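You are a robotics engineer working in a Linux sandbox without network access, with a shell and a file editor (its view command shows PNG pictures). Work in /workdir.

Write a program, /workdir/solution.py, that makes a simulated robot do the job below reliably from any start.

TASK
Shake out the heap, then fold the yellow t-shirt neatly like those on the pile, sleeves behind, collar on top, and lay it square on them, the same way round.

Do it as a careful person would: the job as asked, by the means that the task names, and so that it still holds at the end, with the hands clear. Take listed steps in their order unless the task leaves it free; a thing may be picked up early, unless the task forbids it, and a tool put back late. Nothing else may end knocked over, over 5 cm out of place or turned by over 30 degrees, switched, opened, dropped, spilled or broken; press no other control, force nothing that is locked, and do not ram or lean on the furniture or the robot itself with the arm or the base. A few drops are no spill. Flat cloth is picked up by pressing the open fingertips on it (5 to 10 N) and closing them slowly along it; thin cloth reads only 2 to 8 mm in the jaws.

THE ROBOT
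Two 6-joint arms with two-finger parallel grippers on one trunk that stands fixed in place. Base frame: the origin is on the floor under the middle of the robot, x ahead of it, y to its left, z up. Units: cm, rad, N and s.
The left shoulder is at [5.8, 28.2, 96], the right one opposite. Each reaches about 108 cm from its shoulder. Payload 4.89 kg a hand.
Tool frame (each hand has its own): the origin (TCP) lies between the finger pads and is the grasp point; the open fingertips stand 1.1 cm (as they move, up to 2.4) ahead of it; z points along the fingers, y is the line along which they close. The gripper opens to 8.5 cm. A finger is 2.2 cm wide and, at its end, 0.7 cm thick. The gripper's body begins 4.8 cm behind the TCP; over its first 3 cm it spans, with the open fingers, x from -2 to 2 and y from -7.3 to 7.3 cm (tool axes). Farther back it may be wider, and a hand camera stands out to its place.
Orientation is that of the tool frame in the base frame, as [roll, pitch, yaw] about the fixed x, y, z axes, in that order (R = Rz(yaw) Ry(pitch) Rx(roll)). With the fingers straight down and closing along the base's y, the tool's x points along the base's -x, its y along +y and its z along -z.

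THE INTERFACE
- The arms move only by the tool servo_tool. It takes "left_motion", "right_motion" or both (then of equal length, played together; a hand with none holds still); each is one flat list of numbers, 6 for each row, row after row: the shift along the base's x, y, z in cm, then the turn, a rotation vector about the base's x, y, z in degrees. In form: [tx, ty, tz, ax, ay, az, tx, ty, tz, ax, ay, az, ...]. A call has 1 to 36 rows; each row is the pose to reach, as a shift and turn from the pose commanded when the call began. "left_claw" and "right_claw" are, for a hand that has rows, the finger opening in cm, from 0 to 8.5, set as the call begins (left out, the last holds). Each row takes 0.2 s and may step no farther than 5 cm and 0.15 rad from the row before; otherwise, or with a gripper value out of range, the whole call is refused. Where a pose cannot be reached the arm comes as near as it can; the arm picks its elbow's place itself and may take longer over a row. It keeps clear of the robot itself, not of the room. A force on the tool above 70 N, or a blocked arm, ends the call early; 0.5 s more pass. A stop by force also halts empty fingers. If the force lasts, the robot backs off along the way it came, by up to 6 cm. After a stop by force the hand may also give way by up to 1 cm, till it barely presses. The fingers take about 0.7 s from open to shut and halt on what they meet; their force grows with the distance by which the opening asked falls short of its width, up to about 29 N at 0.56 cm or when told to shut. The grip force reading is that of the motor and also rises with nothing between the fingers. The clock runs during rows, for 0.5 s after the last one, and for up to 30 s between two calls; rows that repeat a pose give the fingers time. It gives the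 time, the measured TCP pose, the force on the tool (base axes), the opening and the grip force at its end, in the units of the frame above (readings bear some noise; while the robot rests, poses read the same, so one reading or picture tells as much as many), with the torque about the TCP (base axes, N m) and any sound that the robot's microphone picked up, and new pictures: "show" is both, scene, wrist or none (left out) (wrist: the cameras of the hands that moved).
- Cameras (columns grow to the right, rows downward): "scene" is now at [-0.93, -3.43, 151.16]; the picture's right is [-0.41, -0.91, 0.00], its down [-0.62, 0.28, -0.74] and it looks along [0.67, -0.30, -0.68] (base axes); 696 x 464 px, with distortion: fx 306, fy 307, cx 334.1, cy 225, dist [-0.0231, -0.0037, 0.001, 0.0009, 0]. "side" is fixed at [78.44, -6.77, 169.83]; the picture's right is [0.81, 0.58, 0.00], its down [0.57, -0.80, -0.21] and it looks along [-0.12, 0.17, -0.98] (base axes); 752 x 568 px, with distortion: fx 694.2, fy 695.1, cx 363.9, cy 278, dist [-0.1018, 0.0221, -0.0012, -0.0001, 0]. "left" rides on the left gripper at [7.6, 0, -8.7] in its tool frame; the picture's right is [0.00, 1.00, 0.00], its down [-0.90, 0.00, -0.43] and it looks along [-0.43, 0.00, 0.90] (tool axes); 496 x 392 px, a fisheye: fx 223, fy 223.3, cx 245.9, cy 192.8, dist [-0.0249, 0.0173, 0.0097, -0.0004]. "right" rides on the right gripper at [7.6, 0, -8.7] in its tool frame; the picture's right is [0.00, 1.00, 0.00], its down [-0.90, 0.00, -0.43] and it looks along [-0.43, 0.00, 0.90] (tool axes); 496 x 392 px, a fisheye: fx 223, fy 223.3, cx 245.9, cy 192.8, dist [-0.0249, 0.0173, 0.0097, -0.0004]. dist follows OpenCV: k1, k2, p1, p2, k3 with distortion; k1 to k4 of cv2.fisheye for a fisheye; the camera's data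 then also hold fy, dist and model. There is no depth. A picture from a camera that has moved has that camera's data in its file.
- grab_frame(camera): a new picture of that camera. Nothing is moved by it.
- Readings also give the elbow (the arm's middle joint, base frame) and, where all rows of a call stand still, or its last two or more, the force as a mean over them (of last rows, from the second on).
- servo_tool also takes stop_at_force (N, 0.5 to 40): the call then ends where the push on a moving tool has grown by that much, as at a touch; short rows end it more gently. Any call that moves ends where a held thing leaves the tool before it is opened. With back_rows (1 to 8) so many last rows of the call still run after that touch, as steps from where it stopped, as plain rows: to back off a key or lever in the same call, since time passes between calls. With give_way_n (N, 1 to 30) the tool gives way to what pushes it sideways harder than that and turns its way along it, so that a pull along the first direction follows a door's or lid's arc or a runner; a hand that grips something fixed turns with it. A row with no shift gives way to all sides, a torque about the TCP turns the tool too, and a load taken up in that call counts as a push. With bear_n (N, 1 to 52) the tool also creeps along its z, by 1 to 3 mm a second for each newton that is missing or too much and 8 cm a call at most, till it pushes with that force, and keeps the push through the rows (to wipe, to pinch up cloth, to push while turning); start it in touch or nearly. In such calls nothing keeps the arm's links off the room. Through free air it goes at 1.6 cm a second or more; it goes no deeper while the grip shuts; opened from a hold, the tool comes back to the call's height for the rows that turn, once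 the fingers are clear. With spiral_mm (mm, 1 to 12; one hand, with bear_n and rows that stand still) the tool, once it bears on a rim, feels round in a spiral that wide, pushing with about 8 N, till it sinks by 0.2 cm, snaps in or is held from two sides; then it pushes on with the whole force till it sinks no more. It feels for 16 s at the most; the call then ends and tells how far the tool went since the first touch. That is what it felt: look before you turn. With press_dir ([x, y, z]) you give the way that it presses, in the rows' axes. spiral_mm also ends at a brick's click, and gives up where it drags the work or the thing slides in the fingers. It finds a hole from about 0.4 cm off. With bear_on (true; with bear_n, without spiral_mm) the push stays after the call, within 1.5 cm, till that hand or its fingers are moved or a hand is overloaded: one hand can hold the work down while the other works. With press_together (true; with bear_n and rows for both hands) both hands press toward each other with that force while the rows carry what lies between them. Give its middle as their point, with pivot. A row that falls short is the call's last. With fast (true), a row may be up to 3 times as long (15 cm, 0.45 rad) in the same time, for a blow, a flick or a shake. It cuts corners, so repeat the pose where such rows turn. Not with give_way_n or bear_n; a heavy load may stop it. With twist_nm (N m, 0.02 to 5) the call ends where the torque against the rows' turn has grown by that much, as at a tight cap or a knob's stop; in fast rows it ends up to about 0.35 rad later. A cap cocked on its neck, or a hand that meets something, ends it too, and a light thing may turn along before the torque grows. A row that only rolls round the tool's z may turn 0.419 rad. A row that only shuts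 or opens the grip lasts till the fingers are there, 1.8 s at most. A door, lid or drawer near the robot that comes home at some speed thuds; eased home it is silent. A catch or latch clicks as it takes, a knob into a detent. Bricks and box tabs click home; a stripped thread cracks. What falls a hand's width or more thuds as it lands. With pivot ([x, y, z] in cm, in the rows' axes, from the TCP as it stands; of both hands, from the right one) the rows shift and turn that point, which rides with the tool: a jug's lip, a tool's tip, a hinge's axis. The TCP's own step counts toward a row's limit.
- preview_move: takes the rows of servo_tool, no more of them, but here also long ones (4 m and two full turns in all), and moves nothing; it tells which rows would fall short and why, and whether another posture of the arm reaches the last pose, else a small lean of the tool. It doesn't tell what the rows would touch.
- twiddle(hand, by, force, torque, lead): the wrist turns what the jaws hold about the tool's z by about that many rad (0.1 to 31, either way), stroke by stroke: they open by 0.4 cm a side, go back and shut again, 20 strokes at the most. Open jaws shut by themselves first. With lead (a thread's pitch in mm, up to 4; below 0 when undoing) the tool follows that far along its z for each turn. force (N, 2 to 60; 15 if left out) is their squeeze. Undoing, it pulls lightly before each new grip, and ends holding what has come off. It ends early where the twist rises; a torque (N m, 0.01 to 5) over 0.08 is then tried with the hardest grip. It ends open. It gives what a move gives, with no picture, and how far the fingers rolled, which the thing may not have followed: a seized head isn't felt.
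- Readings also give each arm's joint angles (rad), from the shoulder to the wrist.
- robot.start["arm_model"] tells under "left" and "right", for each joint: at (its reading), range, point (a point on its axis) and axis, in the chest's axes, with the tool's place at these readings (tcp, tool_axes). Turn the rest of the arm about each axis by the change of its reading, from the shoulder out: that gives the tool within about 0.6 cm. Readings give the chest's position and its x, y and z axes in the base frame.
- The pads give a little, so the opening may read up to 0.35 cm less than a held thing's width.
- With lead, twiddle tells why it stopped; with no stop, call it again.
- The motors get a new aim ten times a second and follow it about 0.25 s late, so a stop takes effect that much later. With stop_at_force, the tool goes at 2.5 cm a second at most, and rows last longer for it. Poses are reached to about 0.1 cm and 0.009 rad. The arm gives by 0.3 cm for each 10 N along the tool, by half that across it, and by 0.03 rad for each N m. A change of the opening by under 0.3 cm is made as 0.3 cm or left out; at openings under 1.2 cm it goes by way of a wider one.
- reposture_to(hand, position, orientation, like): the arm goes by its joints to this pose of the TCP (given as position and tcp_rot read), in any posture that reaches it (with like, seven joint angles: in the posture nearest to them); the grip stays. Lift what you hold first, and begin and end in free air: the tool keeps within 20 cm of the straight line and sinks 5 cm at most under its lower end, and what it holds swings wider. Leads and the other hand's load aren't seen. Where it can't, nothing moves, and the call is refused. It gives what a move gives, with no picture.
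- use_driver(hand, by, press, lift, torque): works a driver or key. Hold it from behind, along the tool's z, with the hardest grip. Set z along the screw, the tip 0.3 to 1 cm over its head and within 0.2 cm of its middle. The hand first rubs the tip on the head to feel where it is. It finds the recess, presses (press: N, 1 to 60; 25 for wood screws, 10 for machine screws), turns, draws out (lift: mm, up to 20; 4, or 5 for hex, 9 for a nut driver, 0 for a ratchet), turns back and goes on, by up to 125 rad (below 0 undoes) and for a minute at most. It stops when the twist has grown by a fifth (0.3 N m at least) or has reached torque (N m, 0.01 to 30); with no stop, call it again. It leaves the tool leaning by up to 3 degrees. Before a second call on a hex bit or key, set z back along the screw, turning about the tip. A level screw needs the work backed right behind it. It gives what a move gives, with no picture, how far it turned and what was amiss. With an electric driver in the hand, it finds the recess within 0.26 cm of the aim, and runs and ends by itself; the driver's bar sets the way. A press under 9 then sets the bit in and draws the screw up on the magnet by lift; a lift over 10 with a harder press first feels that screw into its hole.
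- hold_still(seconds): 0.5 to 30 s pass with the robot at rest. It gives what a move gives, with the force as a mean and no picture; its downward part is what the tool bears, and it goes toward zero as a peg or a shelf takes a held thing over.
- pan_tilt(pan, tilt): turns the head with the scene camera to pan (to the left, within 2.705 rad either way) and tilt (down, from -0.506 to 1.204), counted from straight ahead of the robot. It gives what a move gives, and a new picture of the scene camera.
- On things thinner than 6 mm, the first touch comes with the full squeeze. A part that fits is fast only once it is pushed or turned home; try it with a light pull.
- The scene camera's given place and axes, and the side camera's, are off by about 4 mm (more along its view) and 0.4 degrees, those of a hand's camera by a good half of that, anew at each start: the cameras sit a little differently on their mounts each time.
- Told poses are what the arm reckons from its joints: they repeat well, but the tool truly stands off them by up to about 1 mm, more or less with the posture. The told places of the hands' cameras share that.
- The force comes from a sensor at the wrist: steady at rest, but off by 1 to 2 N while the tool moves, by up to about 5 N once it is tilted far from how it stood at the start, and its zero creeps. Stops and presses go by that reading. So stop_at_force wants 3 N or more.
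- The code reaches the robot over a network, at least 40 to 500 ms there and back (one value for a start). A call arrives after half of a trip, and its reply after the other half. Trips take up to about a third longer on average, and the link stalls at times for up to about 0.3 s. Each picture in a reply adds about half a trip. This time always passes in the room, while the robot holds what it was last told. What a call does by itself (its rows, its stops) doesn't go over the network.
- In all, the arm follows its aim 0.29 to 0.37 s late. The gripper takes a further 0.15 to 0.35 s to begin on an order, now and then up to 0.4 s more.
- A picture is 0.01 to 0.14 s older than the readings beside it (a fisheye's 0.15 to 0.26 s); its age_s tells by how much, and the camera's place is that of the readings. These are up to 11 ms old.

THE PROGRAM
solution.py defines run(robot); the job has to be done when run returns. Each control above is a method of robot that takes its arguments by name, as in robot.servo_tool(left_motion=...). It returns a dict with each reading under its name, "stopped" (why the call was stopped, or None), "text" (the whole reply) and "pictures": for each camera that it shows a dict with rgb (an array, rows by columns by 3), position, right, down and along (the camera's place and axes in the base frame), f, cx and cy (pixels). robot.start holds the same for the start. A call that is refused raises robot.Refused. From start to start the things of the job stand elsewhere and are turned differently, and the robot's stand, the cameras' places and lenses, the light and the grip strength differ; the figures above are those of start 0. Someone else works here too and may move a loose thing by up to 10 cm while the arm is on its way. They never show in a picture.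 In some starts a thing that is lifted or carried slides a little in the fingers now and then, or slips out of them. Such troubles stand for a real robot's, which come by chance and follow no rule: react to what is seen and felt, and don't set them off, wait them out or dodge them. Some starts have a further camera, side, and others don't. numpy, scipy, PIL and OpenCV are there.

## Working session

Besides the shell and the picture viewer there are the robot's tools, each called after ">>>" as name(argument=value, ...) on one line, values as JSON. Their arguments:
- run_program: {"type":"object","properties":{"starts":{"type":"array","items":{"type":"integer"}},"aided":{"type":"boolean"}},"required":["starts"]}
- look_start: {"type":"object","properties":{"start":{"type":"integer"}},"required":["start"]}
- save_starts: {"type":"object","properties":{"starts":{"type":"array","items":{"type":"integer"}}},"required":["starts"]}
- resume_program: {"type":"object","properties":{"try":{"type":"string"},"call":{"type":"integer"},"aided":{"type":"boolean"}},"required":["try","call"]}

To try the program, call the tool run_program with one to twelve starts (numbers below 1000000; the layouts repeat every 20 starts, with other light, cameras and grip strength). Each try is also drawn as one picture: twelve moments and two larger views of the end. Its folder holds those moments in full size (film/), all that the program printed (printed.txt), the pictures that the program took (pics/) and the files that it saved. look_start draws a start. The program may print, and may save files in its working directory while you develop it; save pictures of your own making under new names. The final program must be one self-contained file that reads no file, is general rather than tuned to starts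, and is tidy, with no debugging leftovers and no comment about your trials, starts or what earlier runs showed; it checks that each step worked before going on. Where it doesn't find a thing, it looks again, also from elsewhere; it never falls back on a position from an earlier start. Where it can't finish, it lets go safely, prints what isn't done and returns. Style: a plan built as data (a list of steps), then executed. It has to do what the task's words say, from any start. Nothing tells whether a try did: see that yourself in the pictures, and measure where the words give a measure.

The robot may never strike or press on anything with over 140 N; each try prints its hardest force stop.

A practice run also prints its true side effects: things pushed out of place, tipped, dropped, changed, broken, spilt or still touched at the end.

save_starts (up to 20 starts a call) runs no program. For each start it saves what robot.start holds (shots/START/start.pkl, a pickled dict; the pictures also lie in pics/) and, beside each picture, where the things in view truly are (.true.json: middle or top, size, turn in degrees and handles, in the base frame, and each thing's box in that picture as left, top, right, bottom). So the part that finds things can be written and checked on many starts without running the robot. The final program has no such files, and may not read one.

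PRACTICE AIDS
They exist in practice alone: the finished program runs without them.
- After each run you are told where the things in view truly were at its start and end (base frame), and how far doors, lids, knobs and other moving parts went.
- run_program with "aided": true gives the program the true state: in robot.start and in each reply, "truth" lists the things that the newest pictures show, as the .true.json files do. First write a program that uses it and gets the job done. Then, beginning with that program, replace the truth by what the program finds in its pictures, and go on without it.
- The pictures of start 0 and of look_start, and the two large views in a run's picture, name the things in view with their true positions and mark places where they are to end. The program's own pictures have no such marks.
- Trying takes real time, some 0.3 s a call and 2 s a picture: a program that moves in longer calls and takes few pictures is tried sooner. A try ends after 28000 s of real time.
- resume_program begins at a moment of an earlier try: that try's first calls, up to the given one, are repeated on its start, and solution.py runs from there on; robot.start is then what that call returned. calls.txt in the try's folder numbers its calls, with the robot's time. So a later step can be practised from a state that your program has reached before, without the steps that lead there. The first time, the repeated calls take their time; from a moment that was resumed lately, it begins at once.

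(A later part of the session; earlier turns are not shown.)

```bash
cd /workdir; cat src/f_act.py src/g_job.py
```

```text
# ---------------------------------------------------------------- handling cloth

PRESS = 7.0      # N on the open fingertips
HOLDING = 0.12   # the least opening with cloth in the fingers
TIPS = 2.8       # how high the TCP is when the fingertips touch


@dataclass
class Move:
    """Pinching the cloth, lifting it and laying it down so that it takes the shape of a model."""
    points: np.ndarray        # where to pinch
    closings: list            # the headings along which the fingers close
    marks: np.ndarray         # the same points in the model
    outline: np.ndarray       # the model's outline
    course: list              # the hands' way down: how far back over the cloth, and how high
    carry: float = 0.0        # the height at which it hangs free; none if part of it stays on the table
    sequel: object = None     # how awkward the next move is, given a map from the model to the table
    target: Frame = None      # where the model is to lie, if that is not left free
    opening: float = 4.0
    slide: tuple = (0.0, 0.0)  # shift of the hands while they close
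    stretch: float = 0.0      # how much wider than the marks the hands go: till taut, if the cloth hangs free
    shake: bool = False
    pace: float = 3.3         # cm a row while laying
    cost: float = 0.0


@dataclass
class Way:
    """How a move is made: the pinches, and where the hands end, with the cloth to one side of their line."""
    pinches: dict
    centre: np.ndarray
    angle: float
    side: float
    span: float
    place: Frame


class Hands:
    """Plans and makes moves."""

    def __init__(self, body, eyes):
        self.body, self.eyes, self.room = body, eyes, body.room
        self.touches = []

    def strain(self, hand, points, height, most_lean):
        """The cost of taking a hand to points: a little for leaning, much for being out of reach."""
        reach = [self.body.arms[hand].reach(points, self.room.height + TIPS + height, lean) for lean in (0, most_lean)]
        wall = points[..., 0] - self.room.back + 7
        return 8 / (height + 10) * (1 - reach[0]).clip(0) + 10 * (np.maximum(1 - reach[1], wall)).clip(0)

    def crossing(self, left, right):
        """The cost of one hand being ahead of the other."""
        natural = 90 + sum(arm.azimuth((left + right) / 2) for arm in self.body.arms.values()) / 2
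        turned = abs(wrap(bearing(left - right) - natural))
        return 0.05 * (turned - 40).clip(0) + 0.5 * (turned - 105).clip(0)

    def effort(self, left, right, either_way=False):
        """How awkward it is to pinch at two points."""
        cost = self.strain("left", left, 0, 42) + self.strain("right", right, 0, 42) + self.crossing(left, right)
        return np.minimum(cost, self.effort(right, left)) if either_way else cost

    def places(self, move, marks):
        """Where the hands can end a move: cost, their centre, and the heading from the right to the left one."""
        room, middle = self.room, np.mean(list(marks.values()), 0)
        along = bearing(marks["left"] - marks["right"]) if len(marks) == 2 else 0.0
        if move.target is not None:
            return [(0.0, move.target.out(middle), 90 + wrap(move.target.yaw + along - 180))]
        centres = lattice(np.arange(room.front + 2, room.back - 5, 2.0), np.arange(room.right + 2, room.left, 2.0))
        centres = centres[np.min([self.strain(hand, centres, 0, 60) for hand in marks], 0) < 40]
        grid = Grid([room.back - 40, room.right + 70], 130, 1)
        things, edges = room.off_things(grid.points), room.inside(grid.points)
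        rim, side = spaced(move.outline, 3.5), self.side(move, marks)
        outline = np.vstack([rim, (rim[::4] + rim.mean(0)) / 2])
        found = []
        for angle in np.arange(-22.5, 203, 7.5) if len(marks) == 2 else np.arange(-180, 180, 10.0):
            turn = Frame([0, 0], angle - along + 90)
            ends = {hand: centres + turn.out(mark - middle) for hand, mark in marks.items()}
            back, height = move.course[0]
            cost = sum(self.strain(hand, end, 2, 60) + self.strain(hand, end + back * side * across(heading(angle)),
                                                                    height, 80) for hand, end in ends.items())
            cost += self.crossing(ends["left"], ends["right"]) if len(marks) == 2 else 0.0
            best = np.argsort(cost)[:700]
            cost, spots = cost[best], centres[best]
            cells = grid.cells(spots[:, None] + turn.out(outline - middle)).round().astype(int).clip(0, grid.size - 1)
            gap, over = things[cells[..., 0], cells[..., 1]].min(1), (2 - edges[cells[..., 0], cells[..., 1]]).clip(0)
            cost += 0.3 * (8 - gap).clip(0) + 8 * (3.5 - gap).clip(0) + 8 * over.mean(1) + 0.8 * over.max(1)
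            if move.sequel:
                cost += move.sequel(lambda point: spots + turn.out(point - middle))
            found += [(cost[k], spots[k], angle) for k in np.argsort(cost)[[0, 6]]]
        return sorted(found, key=lambda place: place[0])[:8]

    @staticmethod
    def side(move, marks):
        """To which side of the hands' line the cloth trails."""
        line = marks["left"] - marks["right"] if len(marks) == 2 else heading(0.0)
        return np.sign(across(line) @ (np.mean(move.outline, 0) - np.mean(list(marks.values()), 0)))

    def pinches(self, points, yaws):
        """Poses whose fingertips touch points, and what they cost in lean and twist."""
        body = self.body
        poses = body.stances({hand: [*point, self.room.height + TIPS + 0.1] for hand, point in points.items()},
                             yaws, 1.2, level=True)
        for pose in poses.values():
            pose[:2] -= 1.6 * np.sin(np.radians(length(pose[4:]))) * unit(pose[4:])
        cost = sum(0.12 * abs(pose[3] - yaws[hand]) + 0.06 * length(pose[4:]) for hand, pose in poses.items())
        return poses, cost + 20 * max(-body.course_margin([body.above(poses, 9), poses]), 0)

    def grasps(self, move):
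        """Which hand can take which point and how it is turned: marks, poses and cost."""
        count = len(move.points)
        for hands in itertools.permutations(HANDS, count):
            points = dict(zip(hands, move.points))
            if sum(self.strain(hand, point, 0, 48) for hand, point in points.items()) > 60:
                continue
            azimuths = {hand: self.body.arms[hand].azimuth(point) for hand, point in points.items()}
            choices = []
            for flips in itertools.product((90, -90), repeat=count):
                yaws = {hand: azimuths[hand] + wrap(closing + flip - azimuths[hand])
                        for hand, closing, flip in zip(hands, move.closings, flips)}
                poses, cost = self.pinches(points, yaws)
                if cost < 40:
                    choices.append((poses, cost))
            if choices:
                yield dict(zip(hands, np.asarray(move.marks, float))), choices

    @staticmethod
    def line(poses):
        """The centre of the hands and the heading from the right one to the left."""
        places = [pose[:2] for pose in poses.values()]
        if len(poses) == 1:
            return places[0], next(iter(poses.values()))[3]
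        return np.mean(places, 0), 90 + wrap(bearing(poses["left"][:2] - poses["right"][:2]) - 90)

    def holding(self, way, centre, angle, height, span):
        """The poses of the hands that hold the cloth, each turned with their line as far as it can."""
        turn = angle - self.line(way.pinches)[1]
        points = {hand: [*(centre + self.body.arms[hand].side * span / 2 * heading(angle)),
                         self.room.height + TIPS + height] for hand in way.pinches}
        yaws = {hand: pose[3] + turn for hand, pose in way.pinches.items()}
        return self.body.stances(points, yaws, 0.4 if height > 15 else 0.9)

    def lifting(self, move, way):
        """Key poses from the pinch to where the cloth hangs free, over the place that it is to take."""
        if not move.carry:
            return []
        centre, angle = self.line(way.pinches)
        span = 2 * length(next(iter(way.pinches.values()))[:2] - centre)
        back = move.course[0][0] * (0.6 if move.shake or move.stretch else 1.0)
        shift = way.centre + back * way.side * across(heading(way.angle)) - centre
        first = next((share for share in (0.0, 0.25, 0.5) if all(self.body.arms[hand].reach(
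            pose[:2] + share * shift, pose[2] + move.carry, 50) > 0 for hand, pose in way.pinches.items())), 0.7)
        stages = [(0.1 * first, 0.0, 7.0), (first, 0.0, 0.9 * move.carry)]
        stages += [(first + (1 - first) * share, share, move.carry)
                   for share in np.linspace(0, 1, int(abs(way.angle - angle) / 25) + 2)[1:]]
        return [self.holding(way, centre + moved * shift, angle + turned * (way.angle - angle), height, span)
                for moved, turned, height in stages]

    def laying(self, move, way):
        trail = way.side * across(heading(way.angle))
        return [self.holding(way, way.centre + back * trail, way.angle, height, way.span) for back, height in move.course]

    def plan(self, moves):
        """The easiest of some moves and the way to make it, or None if the arms can make none."""
        options = []
        for move in moves:
            for marks, choices in self.grasps(move):
                pair = len(marks) == 2
                middle, side = np.mean(list(marks.values()), 0), self.side(move, marks)
                line = marks["left"] - marks["right"] if pair else np.zeros(2)
                for (cost, centre, angle), (poses, strain) in itertools.product(self.places(move, marks), choices):
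                    turn = angle - self.line(poses)[1]
                    for hand, pose in poses.items():
                        arm = self.body.arms[hand]
                        roll = max(abs(pose[3] - arm.azimuth(pose)), abs(pose[3] + turn - arm.azimuth(centre)))
                        strain += 0.01 * roll + 0.15 * max(roll - 130, 0)
                    place = Frame([0, 0], angle - bearing(line) + 90)
                    way = Way(poses, centre, angle, side, length(line), Frame(centre - place.out(middle), place.yaw))
                    options.append((move.cost + cost + strain + 0.015 * abs(turn), move, way))
        best = None
        for cost, move, way in sorted(options, key=lambda option: option[0])[:14]:
            if best is not None and cost > best[0] - 1:
                break
            margin = self.body.course_margin([way.pinches, *self.lifting(move, way), *self.laying(move, way)])
            cost += 25 * max(-margin, 0)
            if margin > -1.2 and (best is None or cost < best[0]):
                best = cost, move, way
        return best and best[1:]

    def pinch(self, poses, slide):
        """From just above, presses the open fingertips on the cloth and closes them along it."""
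        body, room = self.body, self.room
        bias = np.mean([body.state[hand + "_ft_force"][2] for hand in poses])
        press = dict(bear_n=float(np.clip(PRESS + bias, 3, 12)), press_dir=[0, 0, -1])
        body.go([body.above(poses, 0.0 if self.touches else 1.4)], step=3.2)
        body.nudge(poses, rows=2 if self.touches else 8, **press)
        body.nudge(poses, slide, rows=6, claw=0.0, **press)
        pressing = [hand for hand in poses if body.state[hand + "_ft_force"][2] - bias > 3]
        self.touches += [body.pose(hand)[2] - TIPS for hand in pressing]
        if self.touches:
            room.pile_top += min(self.touches) - room.height
            room.height = min(self.touches)

    def held(self):
        return [hand for hand in HANDS if HOLDING < self.body.width(hand) < 2.0]

    def check_grip(self, hands):
        if set(hands) - set(self.held()):
            raise Setback("the cloth is not in the fingers")

    def pull_taut(self, most):
        """Moves the hands apart till the cloth between them is taut; gives the distance to keep."""
        body = self.body
        poses = body.poses()
        line = poses["left"][:2] - poses["right"][:2]
        shift = max(most - length(line), 1.0) / 2 * np.array([*unit(line), 0, 0, 0, 0])
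        keys = {hand: [body.arms[hand].least_lean(pose + body.arms[hand].side * shift)] for hand, pose in poses.items()}
        body.play(body.route(keys, step=max(length(shift) / 35, 0.45)), stop_at_force=3.5)
        return length(body.pose("left")[:2] - body.pose("right")[:2]) - 1.0

    def shake(self, hands):
        poses = self.body.poses(hands)
        centre, angle = self.line(poses)
        way = across(heading(angle)) if len(poses) == 2 else unit(centre)
        swing = np.array([*(-6.0 * np.sign(way @ centre) * way), -3.5, 0, 0, 0])
        beats = np.array([1, 2, 1, 0, 1, 2, 1, 0, 1, 0, 0])[:, None]
        for size in (1.0, 0.5):
            rows = {hand: pose + size * beats * swing for hand, pose in poses.items()}
            if self.body.margin(rows) > -1.0:
                self.body.play(rows, fast=True)
                return

    def let_go(self, hands, opening):
        self.body.nudge(hands, claw=opening)
        self.body.go([self.body.above(self.body.poses(hands), 9.0)])

    def lay(self, move, way):
        keys = self.laying(move, way)
        if move.carry:
            self.body.go(keys[:1], step=1.3 * move.pace, rest=2)
            self.check_grip(way.pinches)
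        self.body.go(keys[bool(move.carry):], step=move.pace)
        self.let_go(way.pinches, move.opening)

    def make(self, shirt, move, way):
        """Makes a move, checking on the way that the cloth is where it was seen and is in the fingers."""
        body, hands = self.body, list(way.pinches)
        body.transit(body.above(way.pinches, 9.0), claw=move.opening, rest=1, show="wrist")
        if not all(self.eyes.still_there(shirt, hand, pose[:2]) for hand, pose in way.pinches.items()):
            raise Setback("the shirt has been moved")
        slide = move.slide if any(move.slide) else 0.3 * heading(move.closings[0])
        self.pinch(way.pinches, slide)
        self.check_grip(hands)
        if move.carry:
            body.go(self.lifting(move, way), step=1.35 * move.pace)
            self.check_grip(hands)
        if move.stretch:
            way.span = self.pull_taut(way.span + move.stretch) if move.carry else way.span + move.stretch
        if move.shake:
            self.shake(hands)
            self.check_grip(hands)
        self.lay(move, way)

# ---------------------------------------------------------------- the job

FOLD = np.array([10.0, 9.0])   # how far from the middle a side is folded, at the hem and at the collar
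CONE = np.array([(0, -2), (9, 20), (8, 44), (-9, 44), (-10, 20)])
MOST_MOVES = 24


def trailing(run, drop):
    """The course that lays out cloth which hangs down by `drop` over a distance `run`."""
    return [(run, drop + 1), (run - 3, run - 1), (5, 5.2), (0, 1.2)]


def folding_effort(hands, place):
    """How awkward tucking the sides and lifting the strip are, with the shirt at a place."""
    tucks = [hands.effort(place(np.array([side * 9, 43])), place(np.array([side * 10, 2])), True) for side in SIDES]
    return tucks, hands.effort(place(np.array([-9, 23])), place(np.array([9, 23])))


def draping(hands, point, closing, cost=0.0):
    """One hand lifts the shirt, shakes it and drapes it at full length."""
    def sequel(place):
        return hands.effort(place(np.array([0, 41])), place(np.zeros(2)))

    return Move(np.array([point]), [closing], np.zeros((1, 2)), CONE, trailing(48, 50), 56.0, sequel,
                shake=True, pace=3.5, cost=cost)


def shake_out(job, shirt):
    tips = shirt.tips() or [(corner, 1.0) for corner in shirt.corners()]
    nearest = min(tip[0] for tip, _ in tips)
    ranked = sorted(tips, key=lambda tip: 0.5 * (tip[0][0] - nearest) - min(tip[1], 2.5))
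    moves = []
    for rank, (tip, _) in enumerate(ranked[:3]):
        inward = unit(shirt.centre - tip)
        if job.room.off_pile(tip) > 2.5:
            moves.append(draping(job.hands, tip + 1.7 * inward, bearing(inward) + 90, 40.0 * rank))
    return moves


def spread(job, shirt):
    """Both hands take the ends of the draped shirt, or two corners of a half open one."""
    first, second, third = shirt.corners()
    if length(first - second) < 33:
        return []

    def sequel(place):
        sides = [job.hands.effort(place(np.array([side * 23, 34])), place(np.array([side * 16, 1])), True)
                 for side in SIDES]
        return 0.5 * np.minimum(*sides) + 0.5 * job.hands.effort(place(np.array([-16, 1])), place(np.array([16, 1])))

    def holding(ends, marks, outline, run, drop, stretch, cost):
        points, inwards = zip(*(shirt.inset(end, 1.8) for end in ends))
        return Move(np.array(points), np.add(inwards, 90), np.array(marks), outline, trailing(run, drop), drop + 8,
                    sequel, stretch=stretch, shake=True, cost=cost)

    if shirt.area < 760:
        ends = sorted([first, second], key=lambda end: -(end - shirt.centre) @ across(shirt.centre))
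        outline = mirrored([(17.6, 0), (17.6, 28), (27, 31), (27, 36)])
        return [holding(ends, [(-25, 34), (25, 34)], outline, run, 34, 5, 34 - run) for run in (34, 29)]
    outline = mirrored([(20, -2), (22, 36)])
    return [holding(ends[::order], [(-17, 34), (17, 34)], outline, 36, 42, 14, 0)
            for ends in ([first, third], [second, third]) if length(ends[0] - ends[1]) > 15 for order in (1, -1)]


def lay_flat(job, shirt):
    """Both hands take the hem, or one side from hem to sleeve, and lay the shirt face up."""
    frame = shirt.fit_skirt() or shirt.front
    if frame is None:
        return []
    across_it, up = frame.into(shirt.outline).T
    face = -1 if shirt.print is None and up.max() > 41 else 1
    hems = {side: shirt.outline[np.argmax(side * across_it - 1.1 * up)] for side in SIDES}

    def sequel(place):
        tucks, lift = folding_effort(job.hands, place)
        return np.minimum(*tucks) + 0.3 * lift

    def holding(ends, insets, marks, outline, run, drop, cost):
        points = np.array([shirt.inset(end, inset)[0] for end, inset in zip(ends, insets)])
        return Move(points, [bearing(points[0] - points[1]) + 90] * 2, np.array(marks) * [face, 1], outline * [face, 1],
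                    trailing(run, drop), drop + 7, sequel, stretch=7, shake=True, cost=cost)

    moves = []
    if face > 0:
        outline = mirrored([(17.6, 0), (17.6, 26), (22, 34), (14, 44), (6, 48)])
        moves.append(holding([hems[-1], hems[1]], (2.4, 2.4), [(-15.8, 1.7), (15.8, 1.7)], outline, 45, 45, HEM_COST))
    for side in SIDES:
        sleeve = shirt.outline[np.argmax(side * across_it + 0.2 * up - 50 * (up < 24))]
        outline = np.array([(17.6, 0), (17.6, 27), (26.3, 34), (26.3, 37), (6, 48), (-6, 48), (-19, 41), (-17.6, 0)])
        moves += [holding([hems[side], sleeve], (2.4, 2.2), [(side * 15.8, 1.7), (side * 24, 35)], outline * [side, 1],
                          run, 43, 0.8 * (39 - run)) for run in (39, 33)]
    return moves


def tucked(shirt, side):
    """Whether a side of a flat shirt is folded under along a straight line at the right place."""
    line, bulge = shirt.edge(side)
    return bulge < 1.3 and abs(line - FOLD - 0.5).max() < 1.9


def fold_line(shirt, side, distances):
    """Where to pinch, near hem and shoulder, to fold a side at distances from the middle."""
    spots = []
    for end, level in enumerate((2.4, shirt.size - 4.6)):
        edge = side * shirt.extent(shirt.front, level, 0)[int(side > 0)][0]
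        aside = side * min(distances[end], edge - 1.0)
        spots.append((aside, shirt.extent(shirt.front, aside, 1)[end][0] + (2.4, -2.4)[end]))
    spots = np.array(spots)
    return spots if spots[0, 1] < 6.5 and spots[1, 1] > shirt.size - 8 and min(side * spots[:, 0]) > 6.5 else None


def tuck_first_side(job, shirt):
    """Lifted along the fold and laid down again, the shirt drags that side and its sleeve under itself."""
    moves = []
    for side in SIDES if shirt.flat else ():
        marks = fold_line(shirt, side, FOLD)
        if marks is None:
            continue

        def sequel(place, side=side):
            tucks, lift = folding_effort(job.hands, place)
            return tucks[SIDES.index(-side)] + 1.3 * lift

        outline = np.array([(11, 0), (10, 46), (6, 48), (-6, 48), (-22, 39), (-22, 29), (-17.6, 27), (-17.6, 0)])
        course = [(29, 35), (24, 22), (14, 9), (10, 4.5), (5, 3.2), (0, 1.0)]
        moves.append(Move(shirt.front.out(marks), [shirt.front.yaw + 90] * 2, marks, outline * [side, 1], course, 42.0,
                          sequel, opening=3.0, stretch=5.5, pace=2.6, cost=6.0 * tucked(shirt, side)))
    return moves


def tuck_second_side(job, shirt):
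    """The other fold is lifted just enough for its side to swing under."""
    for side in SIDES if shirt.flat else ():
        if tucked(shirt, -side) and shirt.edge(side)[0][0] > 13:
            spots = fold_line(shirt, side, FOLD - 0.5 * (shirt.edge(-side)[0] - FOLD - 0.5))
            if spots is None:
                continue
            outline = mirrored([(FOLD[0], 0), (FOLD[1], SHIRT_LENGTH)])
            course = [(4.3, 6), (15.3, 15.5), (12.3, 9), (9.3, 4.5), (4.3, 3.2), (0, 1.0)]
            return [Move(shirt.front.out(spots), [shirt.front.yaw + 90] * 2, spots - [0.7 * side, 0], outline, course,
                         target=shirt.front, opening=3.0, slide=tuple(-1.3 * side * shirt.front.axes[0]),
                         stretch=2.0, pace=2.2)]
    return []


def fold_onto_pile(job, shirt):
    """Lifted by the middle of both edges, the strip folds in half; it is trailed onto the pile chest up."""
    if not (shirt.flat and all(tucked(shirt, side) for side in SIDES)):
        return []
    pile, size, _ = job.pile = job.eyes.view_pile()
    left, right = (shirt.edge(side)[0] for side in (-1, 1))
    hem, collar = shirt.front.out(np.column_stack([(right - left) / 2, [0, shirt.size]]))
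    strip = Frame(hem + (shirt.size / 2 - 0.9) * unit(collar - hem), bearing(collar - hem))
    low, high = (np.median(ends) for ends in shirt.extent(strip, [-1, 0, 1], 0))
    inset, turn, opening = F_GRIP
    spots = np.array([(low + inset, 0), (high - inset, 0)])
    rise = job.room.pile_top - job.room.height
    course = [(back, height + rise) for back, height in ((27, 26), (24, 21.6), (14, 13), (5, 5), (0, 1.9))]
    return [Move(strip.out(spots), [strip.yaw + turn] * 2, spots - spots.mean(0), box([20, 24]) + [0, 11], course,
                 26 + rise, target=Frame(pile.out([0, -10.9]), pile.yaw), opening=opening, pace=2.3)]


@dataclass
class Step:
    name: str
    moves: object   # the moves that would do this step; none if the shirt is not ready for it
    tries: int      # how often it is tried before the job goes back to an earlier step


PLAN = [
    Step("shake out the heap", shake_out, MOST_MOVES),
    Step("spread the shirt", spread, 3),
    Step("lay it flat, face up", lay_flat, 3),
    Step("fold one side and its sleeve behind", tuck_first_side, 3),
    Step("fold the other side behind", tuck_second_side, 3),
    Step("fold it in half onto the pile", fold_onto_pile, 3),
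]
HEM_COST = -4.0
F_GRIP = (1.1, 0, 3.5)


class Job:
    """Works through the plan: after each move a look at the shirt tells which step it is ready for."""

    def __init__(self, robot):
        self.body = Body(robot)
        self.eyes = Eyes(self.body)
        self.room = self.hands = self.pile = None
        self.tried, self.reached = [0] * len(PLAN), 0

    def begin(self):
        """Finds the table, the pile and the heap."""
        sights = self.eyes.find_room()
        self.room, self.hands = self.body.room, Hands(self.body, self.eyes)
        found = [(sight.grid, self.eyes.cloth_in(sight)) for sight in sights]
        middles = [grid.points[mask].mean(0) for grid, mask in found if mask is not None]
        return (np.median(middles, 0) if middles else self.room.board.origin + [30, 0]) + box([32, 32])

    def choose(self, shirt):
        """The latest step of the plan that the shirt is ready for and that the arms can do."""
        for number, step in reversed(list(enumerate(PLAN))):
            if self.tried[number] < step.tries and (number == 0 or self.tried[0]):
                choice = self.hands.plan(step.moves(self, shirt))
                if choice:
                    return number, *choice
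        raise Setback("the shirt is out of reach")

    def recover(self):
        """After a setback, cloth that still hangs from a hand is draped on the table."""
        body, hands = self.body, self.hands
        held = [hand for hand in hands.held() if body.pose(hand)[2] > self.room.height + 8][:1]
        free = [hand for hand in HANDS if hand not in held]
        hands.let_go(free, 4.0)
        for hand in held:
            pose = body.pose(hand)
            move = draping(hands, pose[:2], pose[3] + 90)
            _, centre, angle = hands.places(move, {hand: move.marks[0]})[0]
            way = Way({hand: pose}, centre, angle, 1.0, 0.0, Frame(centre, angle + 90))
            body.transit({hand: hands.lifting(move, way)[-1][hand]})
            hands.lay(move, way)
            return way.place.out(move.outline)

    def lies_well(self):
        """Whether the shirt lies within the pile's edges, with its print where theirs is."""
        (pile, size, mark), (top, top_size, top_mark) = self.pile, self.eyes.view_pile()
        beyond = abs(pile.into(top.origin)) + (top_size - size) / 2
        return beyond.max() < 3.0 and top_mark is not None

    def work(self):
        outline = self.begin()
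        for _ in range(MOST_MOVES):
            shirt = self.eyes.find_shirt(outline)
            outline = spaced(shirt.outline, 6.0)
            number, move, way = self.choose(shirt)
            self.reached = number
            if number < 2:
                self.tried[number + 1:] = [0] * (len(PLAN) - number - 1)
            self.tried[number] += 1
            try:
                self.hands.make(shirt, move, way)
                outline = way.place.out(move.outline)
                if number == len(PLAN) - 1:
                    return self.lies_well()
            except Setback as setback:
                print(f"{PLAN[number].name}: {setback}")
                draped = self.recover()
                outline = outline if draped is None else draped
        return False


def run(robot):
    job = Job(robot)
    try:
        if job.work():
            return
    except Setback as setback:
        print(setback)
    print("Not done:", "; ".join(step.name for step in PLAN[job.reached:]))
```

```bash
cd /workdir; for f in devx.py devrun.py devres.py exp.py solution.py; do echo "=== $f"; cat $f; done; ls runs | tail -30
```

```text
=== devx.py
import time,os,json,pickle,sys,traceback
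src=''.join(open('/workdir/src/'+f).read() for f in sorted(os.listdir('/workdir/src')) if f.endswith('.py'))
if os.path.basename(os.getcwd())[:1].isdigit(): open('core.py','w').write(src)
exec(compile(src,'core.py','exec'))
LAY=json.load(open('/workdir/layouts.json'))
def log(*a):
    with open('log.txt','a') as f: print(*a,file=f)
def start_no(): return int(''.join(c for c in os.getcwd().split('start')[-1].split('_')[0] if c.isdigit()))
def yl(r):
    _,y,z=Rotation.from_euler('xyz',r).as_matrix().T; t=np.degrees(np.arccos(np.clip(-z[2],-1,1)))*unit(z[:2]); y=Rotation.from_rotvec([*across(t),0],degrees=True).apply(y)
    return int(wrap(bearing(y)-90)),int(t[0]),int(t[1])
class Spy:
    def __init__(s,robot):
        s._r=robot; s.start=robot.start if 'arm_model' in robot.start else {**robot.start,'arm_model':pickle.load(open(f'/workdir/shots/{start_no()%20}/start.pkl','rb'))['arm_model']}; s.Refused=robot.Refused; s.n=0; s.t0=time.time(); s.truth=robot.start.get('truth'); s.q=robot.start; s.c=time.process_time()
    def shirt(s):
        x=[t for t in s.truth or [] if t['name']=='yellow t-shirt']; return x[0] if x else None
    def __getattr__(s,name):
        def f(**kw):
            cpu=time.process_time()-s.c; r=getattr(s._r,name)(**kw); s.n+=1
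            if 'left_position' in r: s.q=r
            if r.get('truth'): s.truth=r['truth']
            q=s.q; T=s.shirt()
            o={k:(round(v,1) if isinstance(v,float) else v) for k,v in kw.items() if 'motion' not in k and k not in('press_dir','right_claw')}
            log(f"#{s.n} {name[:5]} {max([len(v)//6 for k,v in kw.items() if 'motion' in k]+[0])} {o} c{cpu:.1f} w{time.time()-s.t0:.0f} t{q['t']} {(r['stopped'] or '')[:70]}",*[f"|{h[0]} {np.round(q[h+'_position'],1).tolist()} {yl(q[h+'_tcp_rot'])} F{q[h+'_ft_force']} w{q[h+'_width']}" for h in HANDS if h+'_motion' in kw],
                *[l for l in r['text'].split('\n') if ':' not in l[:22] and not l.startswith(('left joints','right joints')) or 'short' in l][:2])
            if T and r.get('truth') and 'show' in kw: log('      own',T['own_corners'],'neck',T['neck'],'open',T['lies_open'],'top',T['top_z'])
            s.c=time.process_time()
            return r
        return f
def true_room(k):
    l=LAY[str(k%20)]; return Room(74.0,l['xb']-80,l['xb'],l['ye'],l['ye']+110,Frame([l['px'],l['py']],l['yaw']),np.array([24.,29]),79.0,np.zeros((0,2)))
=== devrun.py
CAP=300
def variant(k):
    g=globals(); v=(k//20)
    g['F_GRIP']=[(1.1,0,3.5),(0.2,0,5),(0.8,90,4)][v%3]; g['HEM_COST']=[-4.0,3.0][(v//3)%2]
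    log('variant',g['F_GRIP'],g['HEM_COST'])
class Stop(Exception): pass
def run(robot):
    spy=Spy(robot); k=start_no(); variant(k); cnt=[0]
    def save(kind,sight,extra=None,draw=None):
        cnt[0]+=1; n='%02d_%s'%(cnt[0],kind); im=sight.image.clip(0,255).astype(np.uint8)[...,::-1].copy(); im[~sight.seen]//=2
        pickle.dump(dict(picture=sight.picture,truth=spy.truth,corner=sight.grid.corner,size=sight.grid.size,scale=sight.grid.scale,height=sight.height,room=vars(job.room)|{'board':vars(job.room.board)},call=spy.n),open(n+'.pkl','wb'))
        cv2.putText(im,'%d %s #%d'%(k,n,spy.n),(3,14),0,.45,(255,255,255),1)
        return n,im
    def px(g,P): return tuple(int(v) for v in g.cells(np.asarray(P,float))[::-1])
    _choose=Job.choose
    def choose(self,shirt):
        n,im=save('look',shirt.sight); g=shirt.grid
        log(f'LOOK {n} area {shirt.area:.0f} print {shirt.print} yaw {shirt.print_yaw} size {shirt.size:.1f} flat {shirt.flat}',*([[np.round(x,1).tolist() for x in shirt.edge(s)] for s in SIDES] if shirt.front else []))
        if shirt.front: cv2.line(im,px(g,shirt.front.out([0,0])),px(g,shirt.front.out([0,shirt.size])),(0,160,0),1,cv2.LINE_AA)
        cv2.imwrite(n+'.png',im)
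        if spy.q['t']>CAP: raise Stop()
        r=_choose(self,shirt); number,move,way=r
        log('STEP','ABCDEF'[number],'pts',move.points.round(1).tolist(),'marks',np.round(move.marks,1).tolist(),'pinch',{h:p.round().tolist() for h,p in way.pinches.items()},'centre',way.centre.round(),'angle',round(way.angle),'side',way.side,'span',round(way.span,1))
        for p in move.points: cv2.circle(im,px(g,p),3,(255,0,0),1,cv2.LINE_AA)
        cv2.putText(im,'ABCDEF'[number],(3,34),0,.7,(255,255,255),2); cv2.imwrite(n+'.png',im)
        return r
    Job.choose=choose
    _vp=Eyes.view_pile
    def vp(self):
        r=_vp(self); room=self.body.room; pic=self.picture([h for h in HANDS if length(self.body.pose(h)[:2]-room.board.origin)==min(length(self.body.pose(x)[:2]-room.board.origin) for x in HANDS)][0])
        s=Sight(Grid(room.board.origin,24,8),pic,room.pile_top-.8); n,im=save('pile',s)
        cv2.polylines(im,[np.array([px(s.grid,p) for p in r[0].out(box(r[1]))])],True,(0,0,255),1,cv2.LINE_AA); cv2.imwrite(n+'.png',im)
        log('PILE',r[0].origin.round(1),round(r[0].yaw,1),r[1].round(1),r[2],'top',room.pile_top); return r
    Eyes.view_pile=vp
    _rec=Job.recover
    def rec(self):
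        log('RECOVER',sys.exc_info()[1]); return _rec(self)
    Job.recover=rec
    job=Job(spy)
    try:
        r=job.work(); log('RESULT',r); print('RESULT',r)
    except Stop: log('CAPPED'); print('CAPPED')
    except Exception as e:
        log(traceback.format_exc()); print('ERR',repr(e))
    log('END t',spy.q['t'],[t for t in spy.truth or [] if 'shirt' in t['name']])
=== devres.py
def restore(robot,pk):
    spy=Spy(robot); d=pickle.load(open(pk,'rb')); job=Job(spy); r=dict(d['room']); r['board']=Frame(r['board']['origin'],r['board']['yaw']); r['pile_top']=r['height']+4.9
    job.room=job.body.room=Room(**r); job.hands=Hands(job.body,job.eyes); job.hands.touches=[job.room.height]
    half=d['size']/d['scale']/2; sight=Sight(Grid(d['corner']-half,half,d['scale']),d['picture'],d['height'])
    return spy,job,Shirt(sight,job.eyes.cloth_in(sight))
N=[0]
def snap(spy,cam='scene'):
    r=spy._r.grab_frame(camera=cam); N[0]+=1; cv2.imwrite('s%02d.png'%N[0],r['pictures'][cam]['rgb'][...,::-1])
def top(job,centre,height,name,half=24,dist=24):
    pic=job.eyes.look(np.asarray(centre)+box([half*1.4,half*1.4]),height,dist); s=Sight(Grid(centre,half,8),pic,height)
    im=s.image.clip(0,255).astype(np.uint8)[...,::-1].copy(); cv2.imwrite(name+'.png',im); pickle.dump(pic,open(name+'.pkl','wb'))
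    pcs=s.grid.pieces(s.yellow,100); m=min(pcs,key=lambda p:length(s.grid.points[p].mean(0)-centre)); f,sz=rectangle(s.grid.points[m],0)
    log('TOP',name,f.origin.round(1),round(f.yaw,1),sz.round(1),'fill',round(s.grid.area(ndimage.binary_fill_holes(m))/sz.prod(),2))
def get_strip(shirt):
    left, right = (shirt.edge(side)[0] for side in (-1, 1))
    hem, collar = shirt.front.out(np.column_stack([(right - left) / 2, [0, shirt.size]]))
    return Frame(hem + (shirt.size / 2 - 0.9) * unit(collar - hem), bearing(collar - hem))
def edge_poses(job,shirt,strip,level,insets,turns):
    low, high = (np.median(ends) for ends in shirt.extent(strip, level+np.array([-1, 0, 1]), 0))
    P=strip.out([(low+insets[0],level),(high-insets[1],level)]); o=np.argsort(-P[:,0])
    return job.hands.pinches({'left':P[o[0]],'right':P[o[1]]},{'left':wrap(strip.yaw+turns[0]+90,180),'right':wrap(strip.yaw+turns[1]+90,180)})[0]
=== exp.py
def run(robot):
  try:
    spy,job,shirt=restore(robot,'/workdir/runs/009_start284/06_look.pkl'); H=job.hands; b=job.body; strip=get_strip(shirt); room=job.room
    spy.pan_tilt(pan=0.0,tilt=0.85)
    poses=edge_poses(job,shirt,strip,0,(2.0,2.0),(0,0)); pr=dict(bear_n=16.0,press_dir=[0,0,-1])
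    b.transit(b.above(poses,9),claw=6.0)
    for op in (6.0,6.0):
        b.go([poses],step=3.2,claw=op); b.nudge(poses,rows=2,**pr); b.nudge(poses,0.3*heading(strip.yaw),rows=6,claw=0.0,**pr)
        if min(b.width(h) for h in HANDS)>0.55: break
        if op==6.0 and spy.n<7: b.go([b.above(poses,1.0)],step=2); b.nudge(poses,claw=6.0)
    c,a=H.line(poses); span=length(poses['left'][:2]-poses['right'][:2]); rise=4.9
    course = [(back, height + rise) for back, height in ((27, 26), (24, 21.6), (14, 13), (5, 5), (0, 1.9))]
    move=Move(None,None,None,None,course,26+rise,pace=2.3)
    way=Way(poses,room.board.out([0,-11.4]),room.board.yaw+90,-1.0,span,None)
    ks=H.lifting(move,way); log('margin',b.course_margin([poses,*ks,*H.laying(move,way)]))
    b.go(ks[:1],step=3); snap(spy); b.go(ks[1:],step=3); snap(spy)
    H.lay(move,way); top(job,room.board.origin,room.pile_top+0.5,'top1'); snap(spy)
  except Exception as e: log(traceback.format_exc()); print('ERR',e)
=== solution.py
exec(open('/workdir/devx.py').read())
exec(open('/workdir/devres.py').read())
exec(open('/workdir/exp.py').read())
005_start139
006_start111
007_start111
008_start0
008_start10
008_start12
008_start13
008_start14
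008_start15
008_start17
008_start18
008_start19
008_start5
008_start8
008_start9
009_start200
009_start207
009_start221
009_start228
009_start242
009_start249
009_start263
009_start271
009_start284
009_start292
009_start305
009_start317
010_start284
011_start284
012_start284
```

```bash
cd /workdir; ls runs/012_start284 runs/012_start284/pics runs/012_start284/film; cat runs/012_start284/log.txt; cat runs/012_start284/printed.txt | head; cat tmp/sm.py; nproc; free -g
```

```text
runs/012_start284:
calls.txt
core.py
film
film.png
log.txt
pics
printed.txt
s01.png
s02.png
s03.png
solution.py
top1.pkl
top1.png

runs/012_start284/film:
00_176s.png
01_181s.png
02_181s.png
03_194s.png
04_197s.png
05_197s.png
06_202s.png
07_202s.png
08_216s.png
09_216s.png
10_216s.png
11_216s.png

runs/012_start284/pics:
084_left.json
084_left.png
084_right.json
084_right.png
085_scene.json
085_scene.png
092_scene.json
092_scene.png
094_scene.json
094_scene.png
099_left.json
099_left.png
099_right.json
099_right.png
101_scene.json
101_scene.png
#1 pan_t 0 {'pan': 0.0, 'tilt': 0.8} c0.1 w3 t181.1 
#2 servo 13 {'left_claw': 6.0} c0.1 w7 t184.5  |l [79.0, 6.6, 85.5] (13, 0, 0) F[0.5, -0.1, 0.3] w6.0 |r [63.9, 3.0, 85.6] (13, 14, 3) F[0.3, -0.1, -0.8] w6.0
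#3 servo 3 {'left_claw': 6.0} c0.0 w13 t185.8  |l [78.9, 6.6, 76.5] (13, 0, 0) F[0.5, -0.3, 0.3] w6.0 |r [63.9, 3.0, 76.5] (13, 14, 3) F[0.2, 0.0, 0.2] w6.0
#4 servo 2 {'bear_n': 16.0} c0.0 w24 t187.6  |l [78.9, 6.5, 76.0] (13, 0, 0) F[-1.3, 0.2, 12.7] w6.16 |r [63.9, 3.1, 76.2] (13, 15, 3) F[-2.2, -0.3, 18.4] w6.16
#5 servo 6 {'bear_n': 16.0, 'left_claw': 0.0} c0.0 w107 t194.3  |l [79.0, 6.4, 76.6] (13, 0, 0) F[-1.2, 4.1, 15.9] w0.65 |r [64.0, 3.0, 76.8] (13, 15, 3) F[-1.5, 4.3, 15.3] w0.65
margin -0.04838508775689649
#6 servo 3 {} c0.3 w130 t196.5  |l [78.8, 6.5, 82.4] (13, 0, 0) F[0.4, -0.4, -0.3] w0.34 |r [63.8, 2.8, 82.5] (13, 8, 6) F[-0.3, 0.5, -1.2] w0.49
#7 servo 22 {} c0.0 w165 t201.8  |l [57.2, 6.8, 107.3] (87, 0, 0) F[0.6, -0.3, -0.2] w0.34 |r [56.7, -8.7, 107.3] (87, 0, 12) F[-0.6, 0.3, 0.3] w0.42
#8 servo 3 {} c0.1 w175 t203.3  |l [57.3, 6.8, 107.4] (87, 0, 0) F[0.3, -0.3, -0.4] w0.34 |r [56.7, -8.7, 107.3] (87, 0, 12) F[-0.2, 0.2, -0.2] w0.42
#9 servo 18 {} c0.0 w205 t207.7  |l [30.3, 7.8, 83.2] (87, 0, 0) F[0.9, -0.2, 0.4] w0.34 |r [29.6, -7.5, 83.2] (88, 6, 10) F[0.1, -0.3, 0.0] w0.42
#10 servo 1 {'left_claw': 4.0} c0.0 w216 t209.2  |l [30.3, 7.8, 83.2] (87, 0, 0) F[0.5, -0.2, 0.2] w3.95 |r [29.6, -7.5, 83.2] (88, 6, 10) F[-0.2, -0.2, 0.0] w3.99
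#11 servo 2 {} c0.0 w226 t210.3  |l [30.3, 7.8, 92.1] (87, 0, 0) F[0.1, 0.1, -0.5] w3.95 |r [29.6, -7.5, 92.2] (88, 7, 9) F[0.0, 0.2, -1.1] w3.99
#12 servo 25 {'left_claw': 8.5, 'show': 'wrist'} c0.0 w237 t216.1  |l [35.2, -5.5, 103.0] (-95, 0, 0) F[0.5, 0.4, -0.4] w8.47 |r [57.9, -46.6, 107.9] (-5, 0, 0) F[-0.8, 0.1, -0.1] w8.51
      own [[50.2, 7.4, 79.1], [47.2, -5.8, 80.7], [43.2, -1.0, 79.8], [46.7, -1.5, 79.6]] neck [52.4, 0.0, 79.3] open 0.29 top 83.4
TOP top1 [40.6  0.3] -4.9 [24.8 26.2] fill 0.76
import sys,glob,cv2,numpy as np
d=sys.argv[1]; x0,y0,x1,y1=eval(sys.argv[2]); ims=[cv2.resize(cv2.imread(f)[y0:y1,x0:x1],(420,int(420*(y1-y0)/(x1-x0))),interpolation=cv2.INTER_CUBIC) for f in sorted(glob.glob(d+'/s[0-9]*.png'))]
h=ims[0].shape[0] if ims else 400
for f in sorted(glob.glob(d+'/top*.png')): im=np.zeros((h,420,3),np.uint8); n=min(h,420); im[:n,:n]=cv2.resize(cv2.imread(f),(n,n),interpolation=cv2.INTER_AREA); ims.append(im)
c=min(4,len(ims))
while len(ims)%c: ims.append(ims[0]*0)
cv2.imwrite('/workdir/tmp/a.png',np.vstack([np.hstack(ims[i:i+c]) for i in range(0,len(ims),c)]))
2
               total        used        free      shared  buff/cache   available
Mem:               3           0           3           0           0           3
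Swap:              0           0           0
```

View /workdir/runs/012_start284/top1.png

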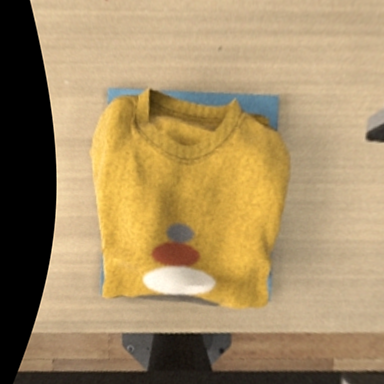

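View /workdir/runs/009_start284/06_look.png

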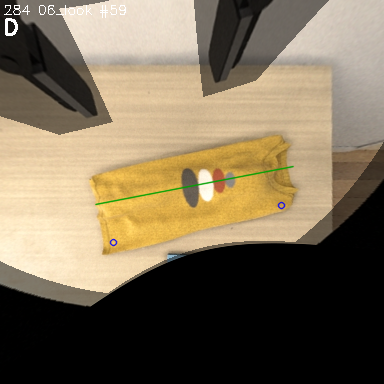

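```bash
cd /workdir; python3 - <<'E'
import cv2,numpy as np,glob
a=[cv2.imread(f) for f in ['runs/012_start284/s01.png','runs/012_start284/s02.png','runs/012_start284/s03.png','runs/012_start284/film/11_216s.png']]
print([x.shape for x in a])
a=[cv2.resize(x,(696,464)) for x in a]
cv2.imwrite('tmp/a.png',np.vstack([np.hstack(a[:2]),np.hstack(a[2:])]))
print(glob.glob('runs/009*/*pile.png'))
E
cat runs/012_start284/calls.txt | tail -20; cat shots/4/pics/*scene.true.json | head -80
```

```text
[(464, 696, 3), (464, 696, 3), (464, 696, 3), (400, 640, 3)]
['runs/009_start242/09_pile.png', 'runs/009_start242/08_pile.png']
55 167.7 s servo_tool
56 173.3 s servo_tool
57 174.6 s servo_tool
58 175.7 s servo_tool
59 179.7 s servo_tool
60 181.1 s pan_tilt
61 184.5 s servo_tool
62 185.8 s servo_tool
63 187.6 s servo_tool
64 194.3 s servo_tool
65 196.5 s servo_tool
66 196.6 s grab_frame
67 201.8 s servo_tool
68 201.9 s grab_frame
69 203.3 s servo_tool
70 207.7 s servo_tool
71 209.2 s servo_tool
72 210.3 s servo_tool
73 216.1 s servo_tool
74 216.3 s grab_frame
{"time_s": 0.0, "things": [{"name": "yellow t-shirt", "centre": [75.6, -11.3, 77.5], "corners": [[65.8, -16.9, 75.1], [74.9, -23.7, 74.1], [84.6, -8.7, 74.7], [77.6, 1.4, 74.3]], "top_z": 87.1, "own_corners": [[73.0, -3.7, 74.2], [77.7, -10.1, 74.2], [67.2, -16.8, 74.1], [79.9, -2.9, 74.3]], "lies_open": 0.18, "neck": [74.6, -21.9, 74.2], "box": [345, 260, 430, 327]}, {"name": "folded yellow t-shirt", "centre": [41.1, -0.7, 77.9], "size": [21.5, 24.4, 2.1], "yaw": -91.0, "tilt": 0, "foot_top_z": [76.9, 78.9], "box": [304, 357, 402, 467]}, {"name": "folded yellow t-shirt", "centre": [42.0, -0.4, 75.8], "size": [21.5, 24.4, 2.1], "yaw": -94.0, "tilt": 0, "foot_top_z": [74.6, 77.0], "box": [299, 379, 393, 469]}, {"name": "shirt board",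 "centre": [41.7, -0.4, 74.4], "size": [24.0, 29.0, 0.8], "yaw": -92.0, "tilt": 0, "foot_top_z": [74.0, 74.8], "box": [285, 351, 412, 475]}]}
```

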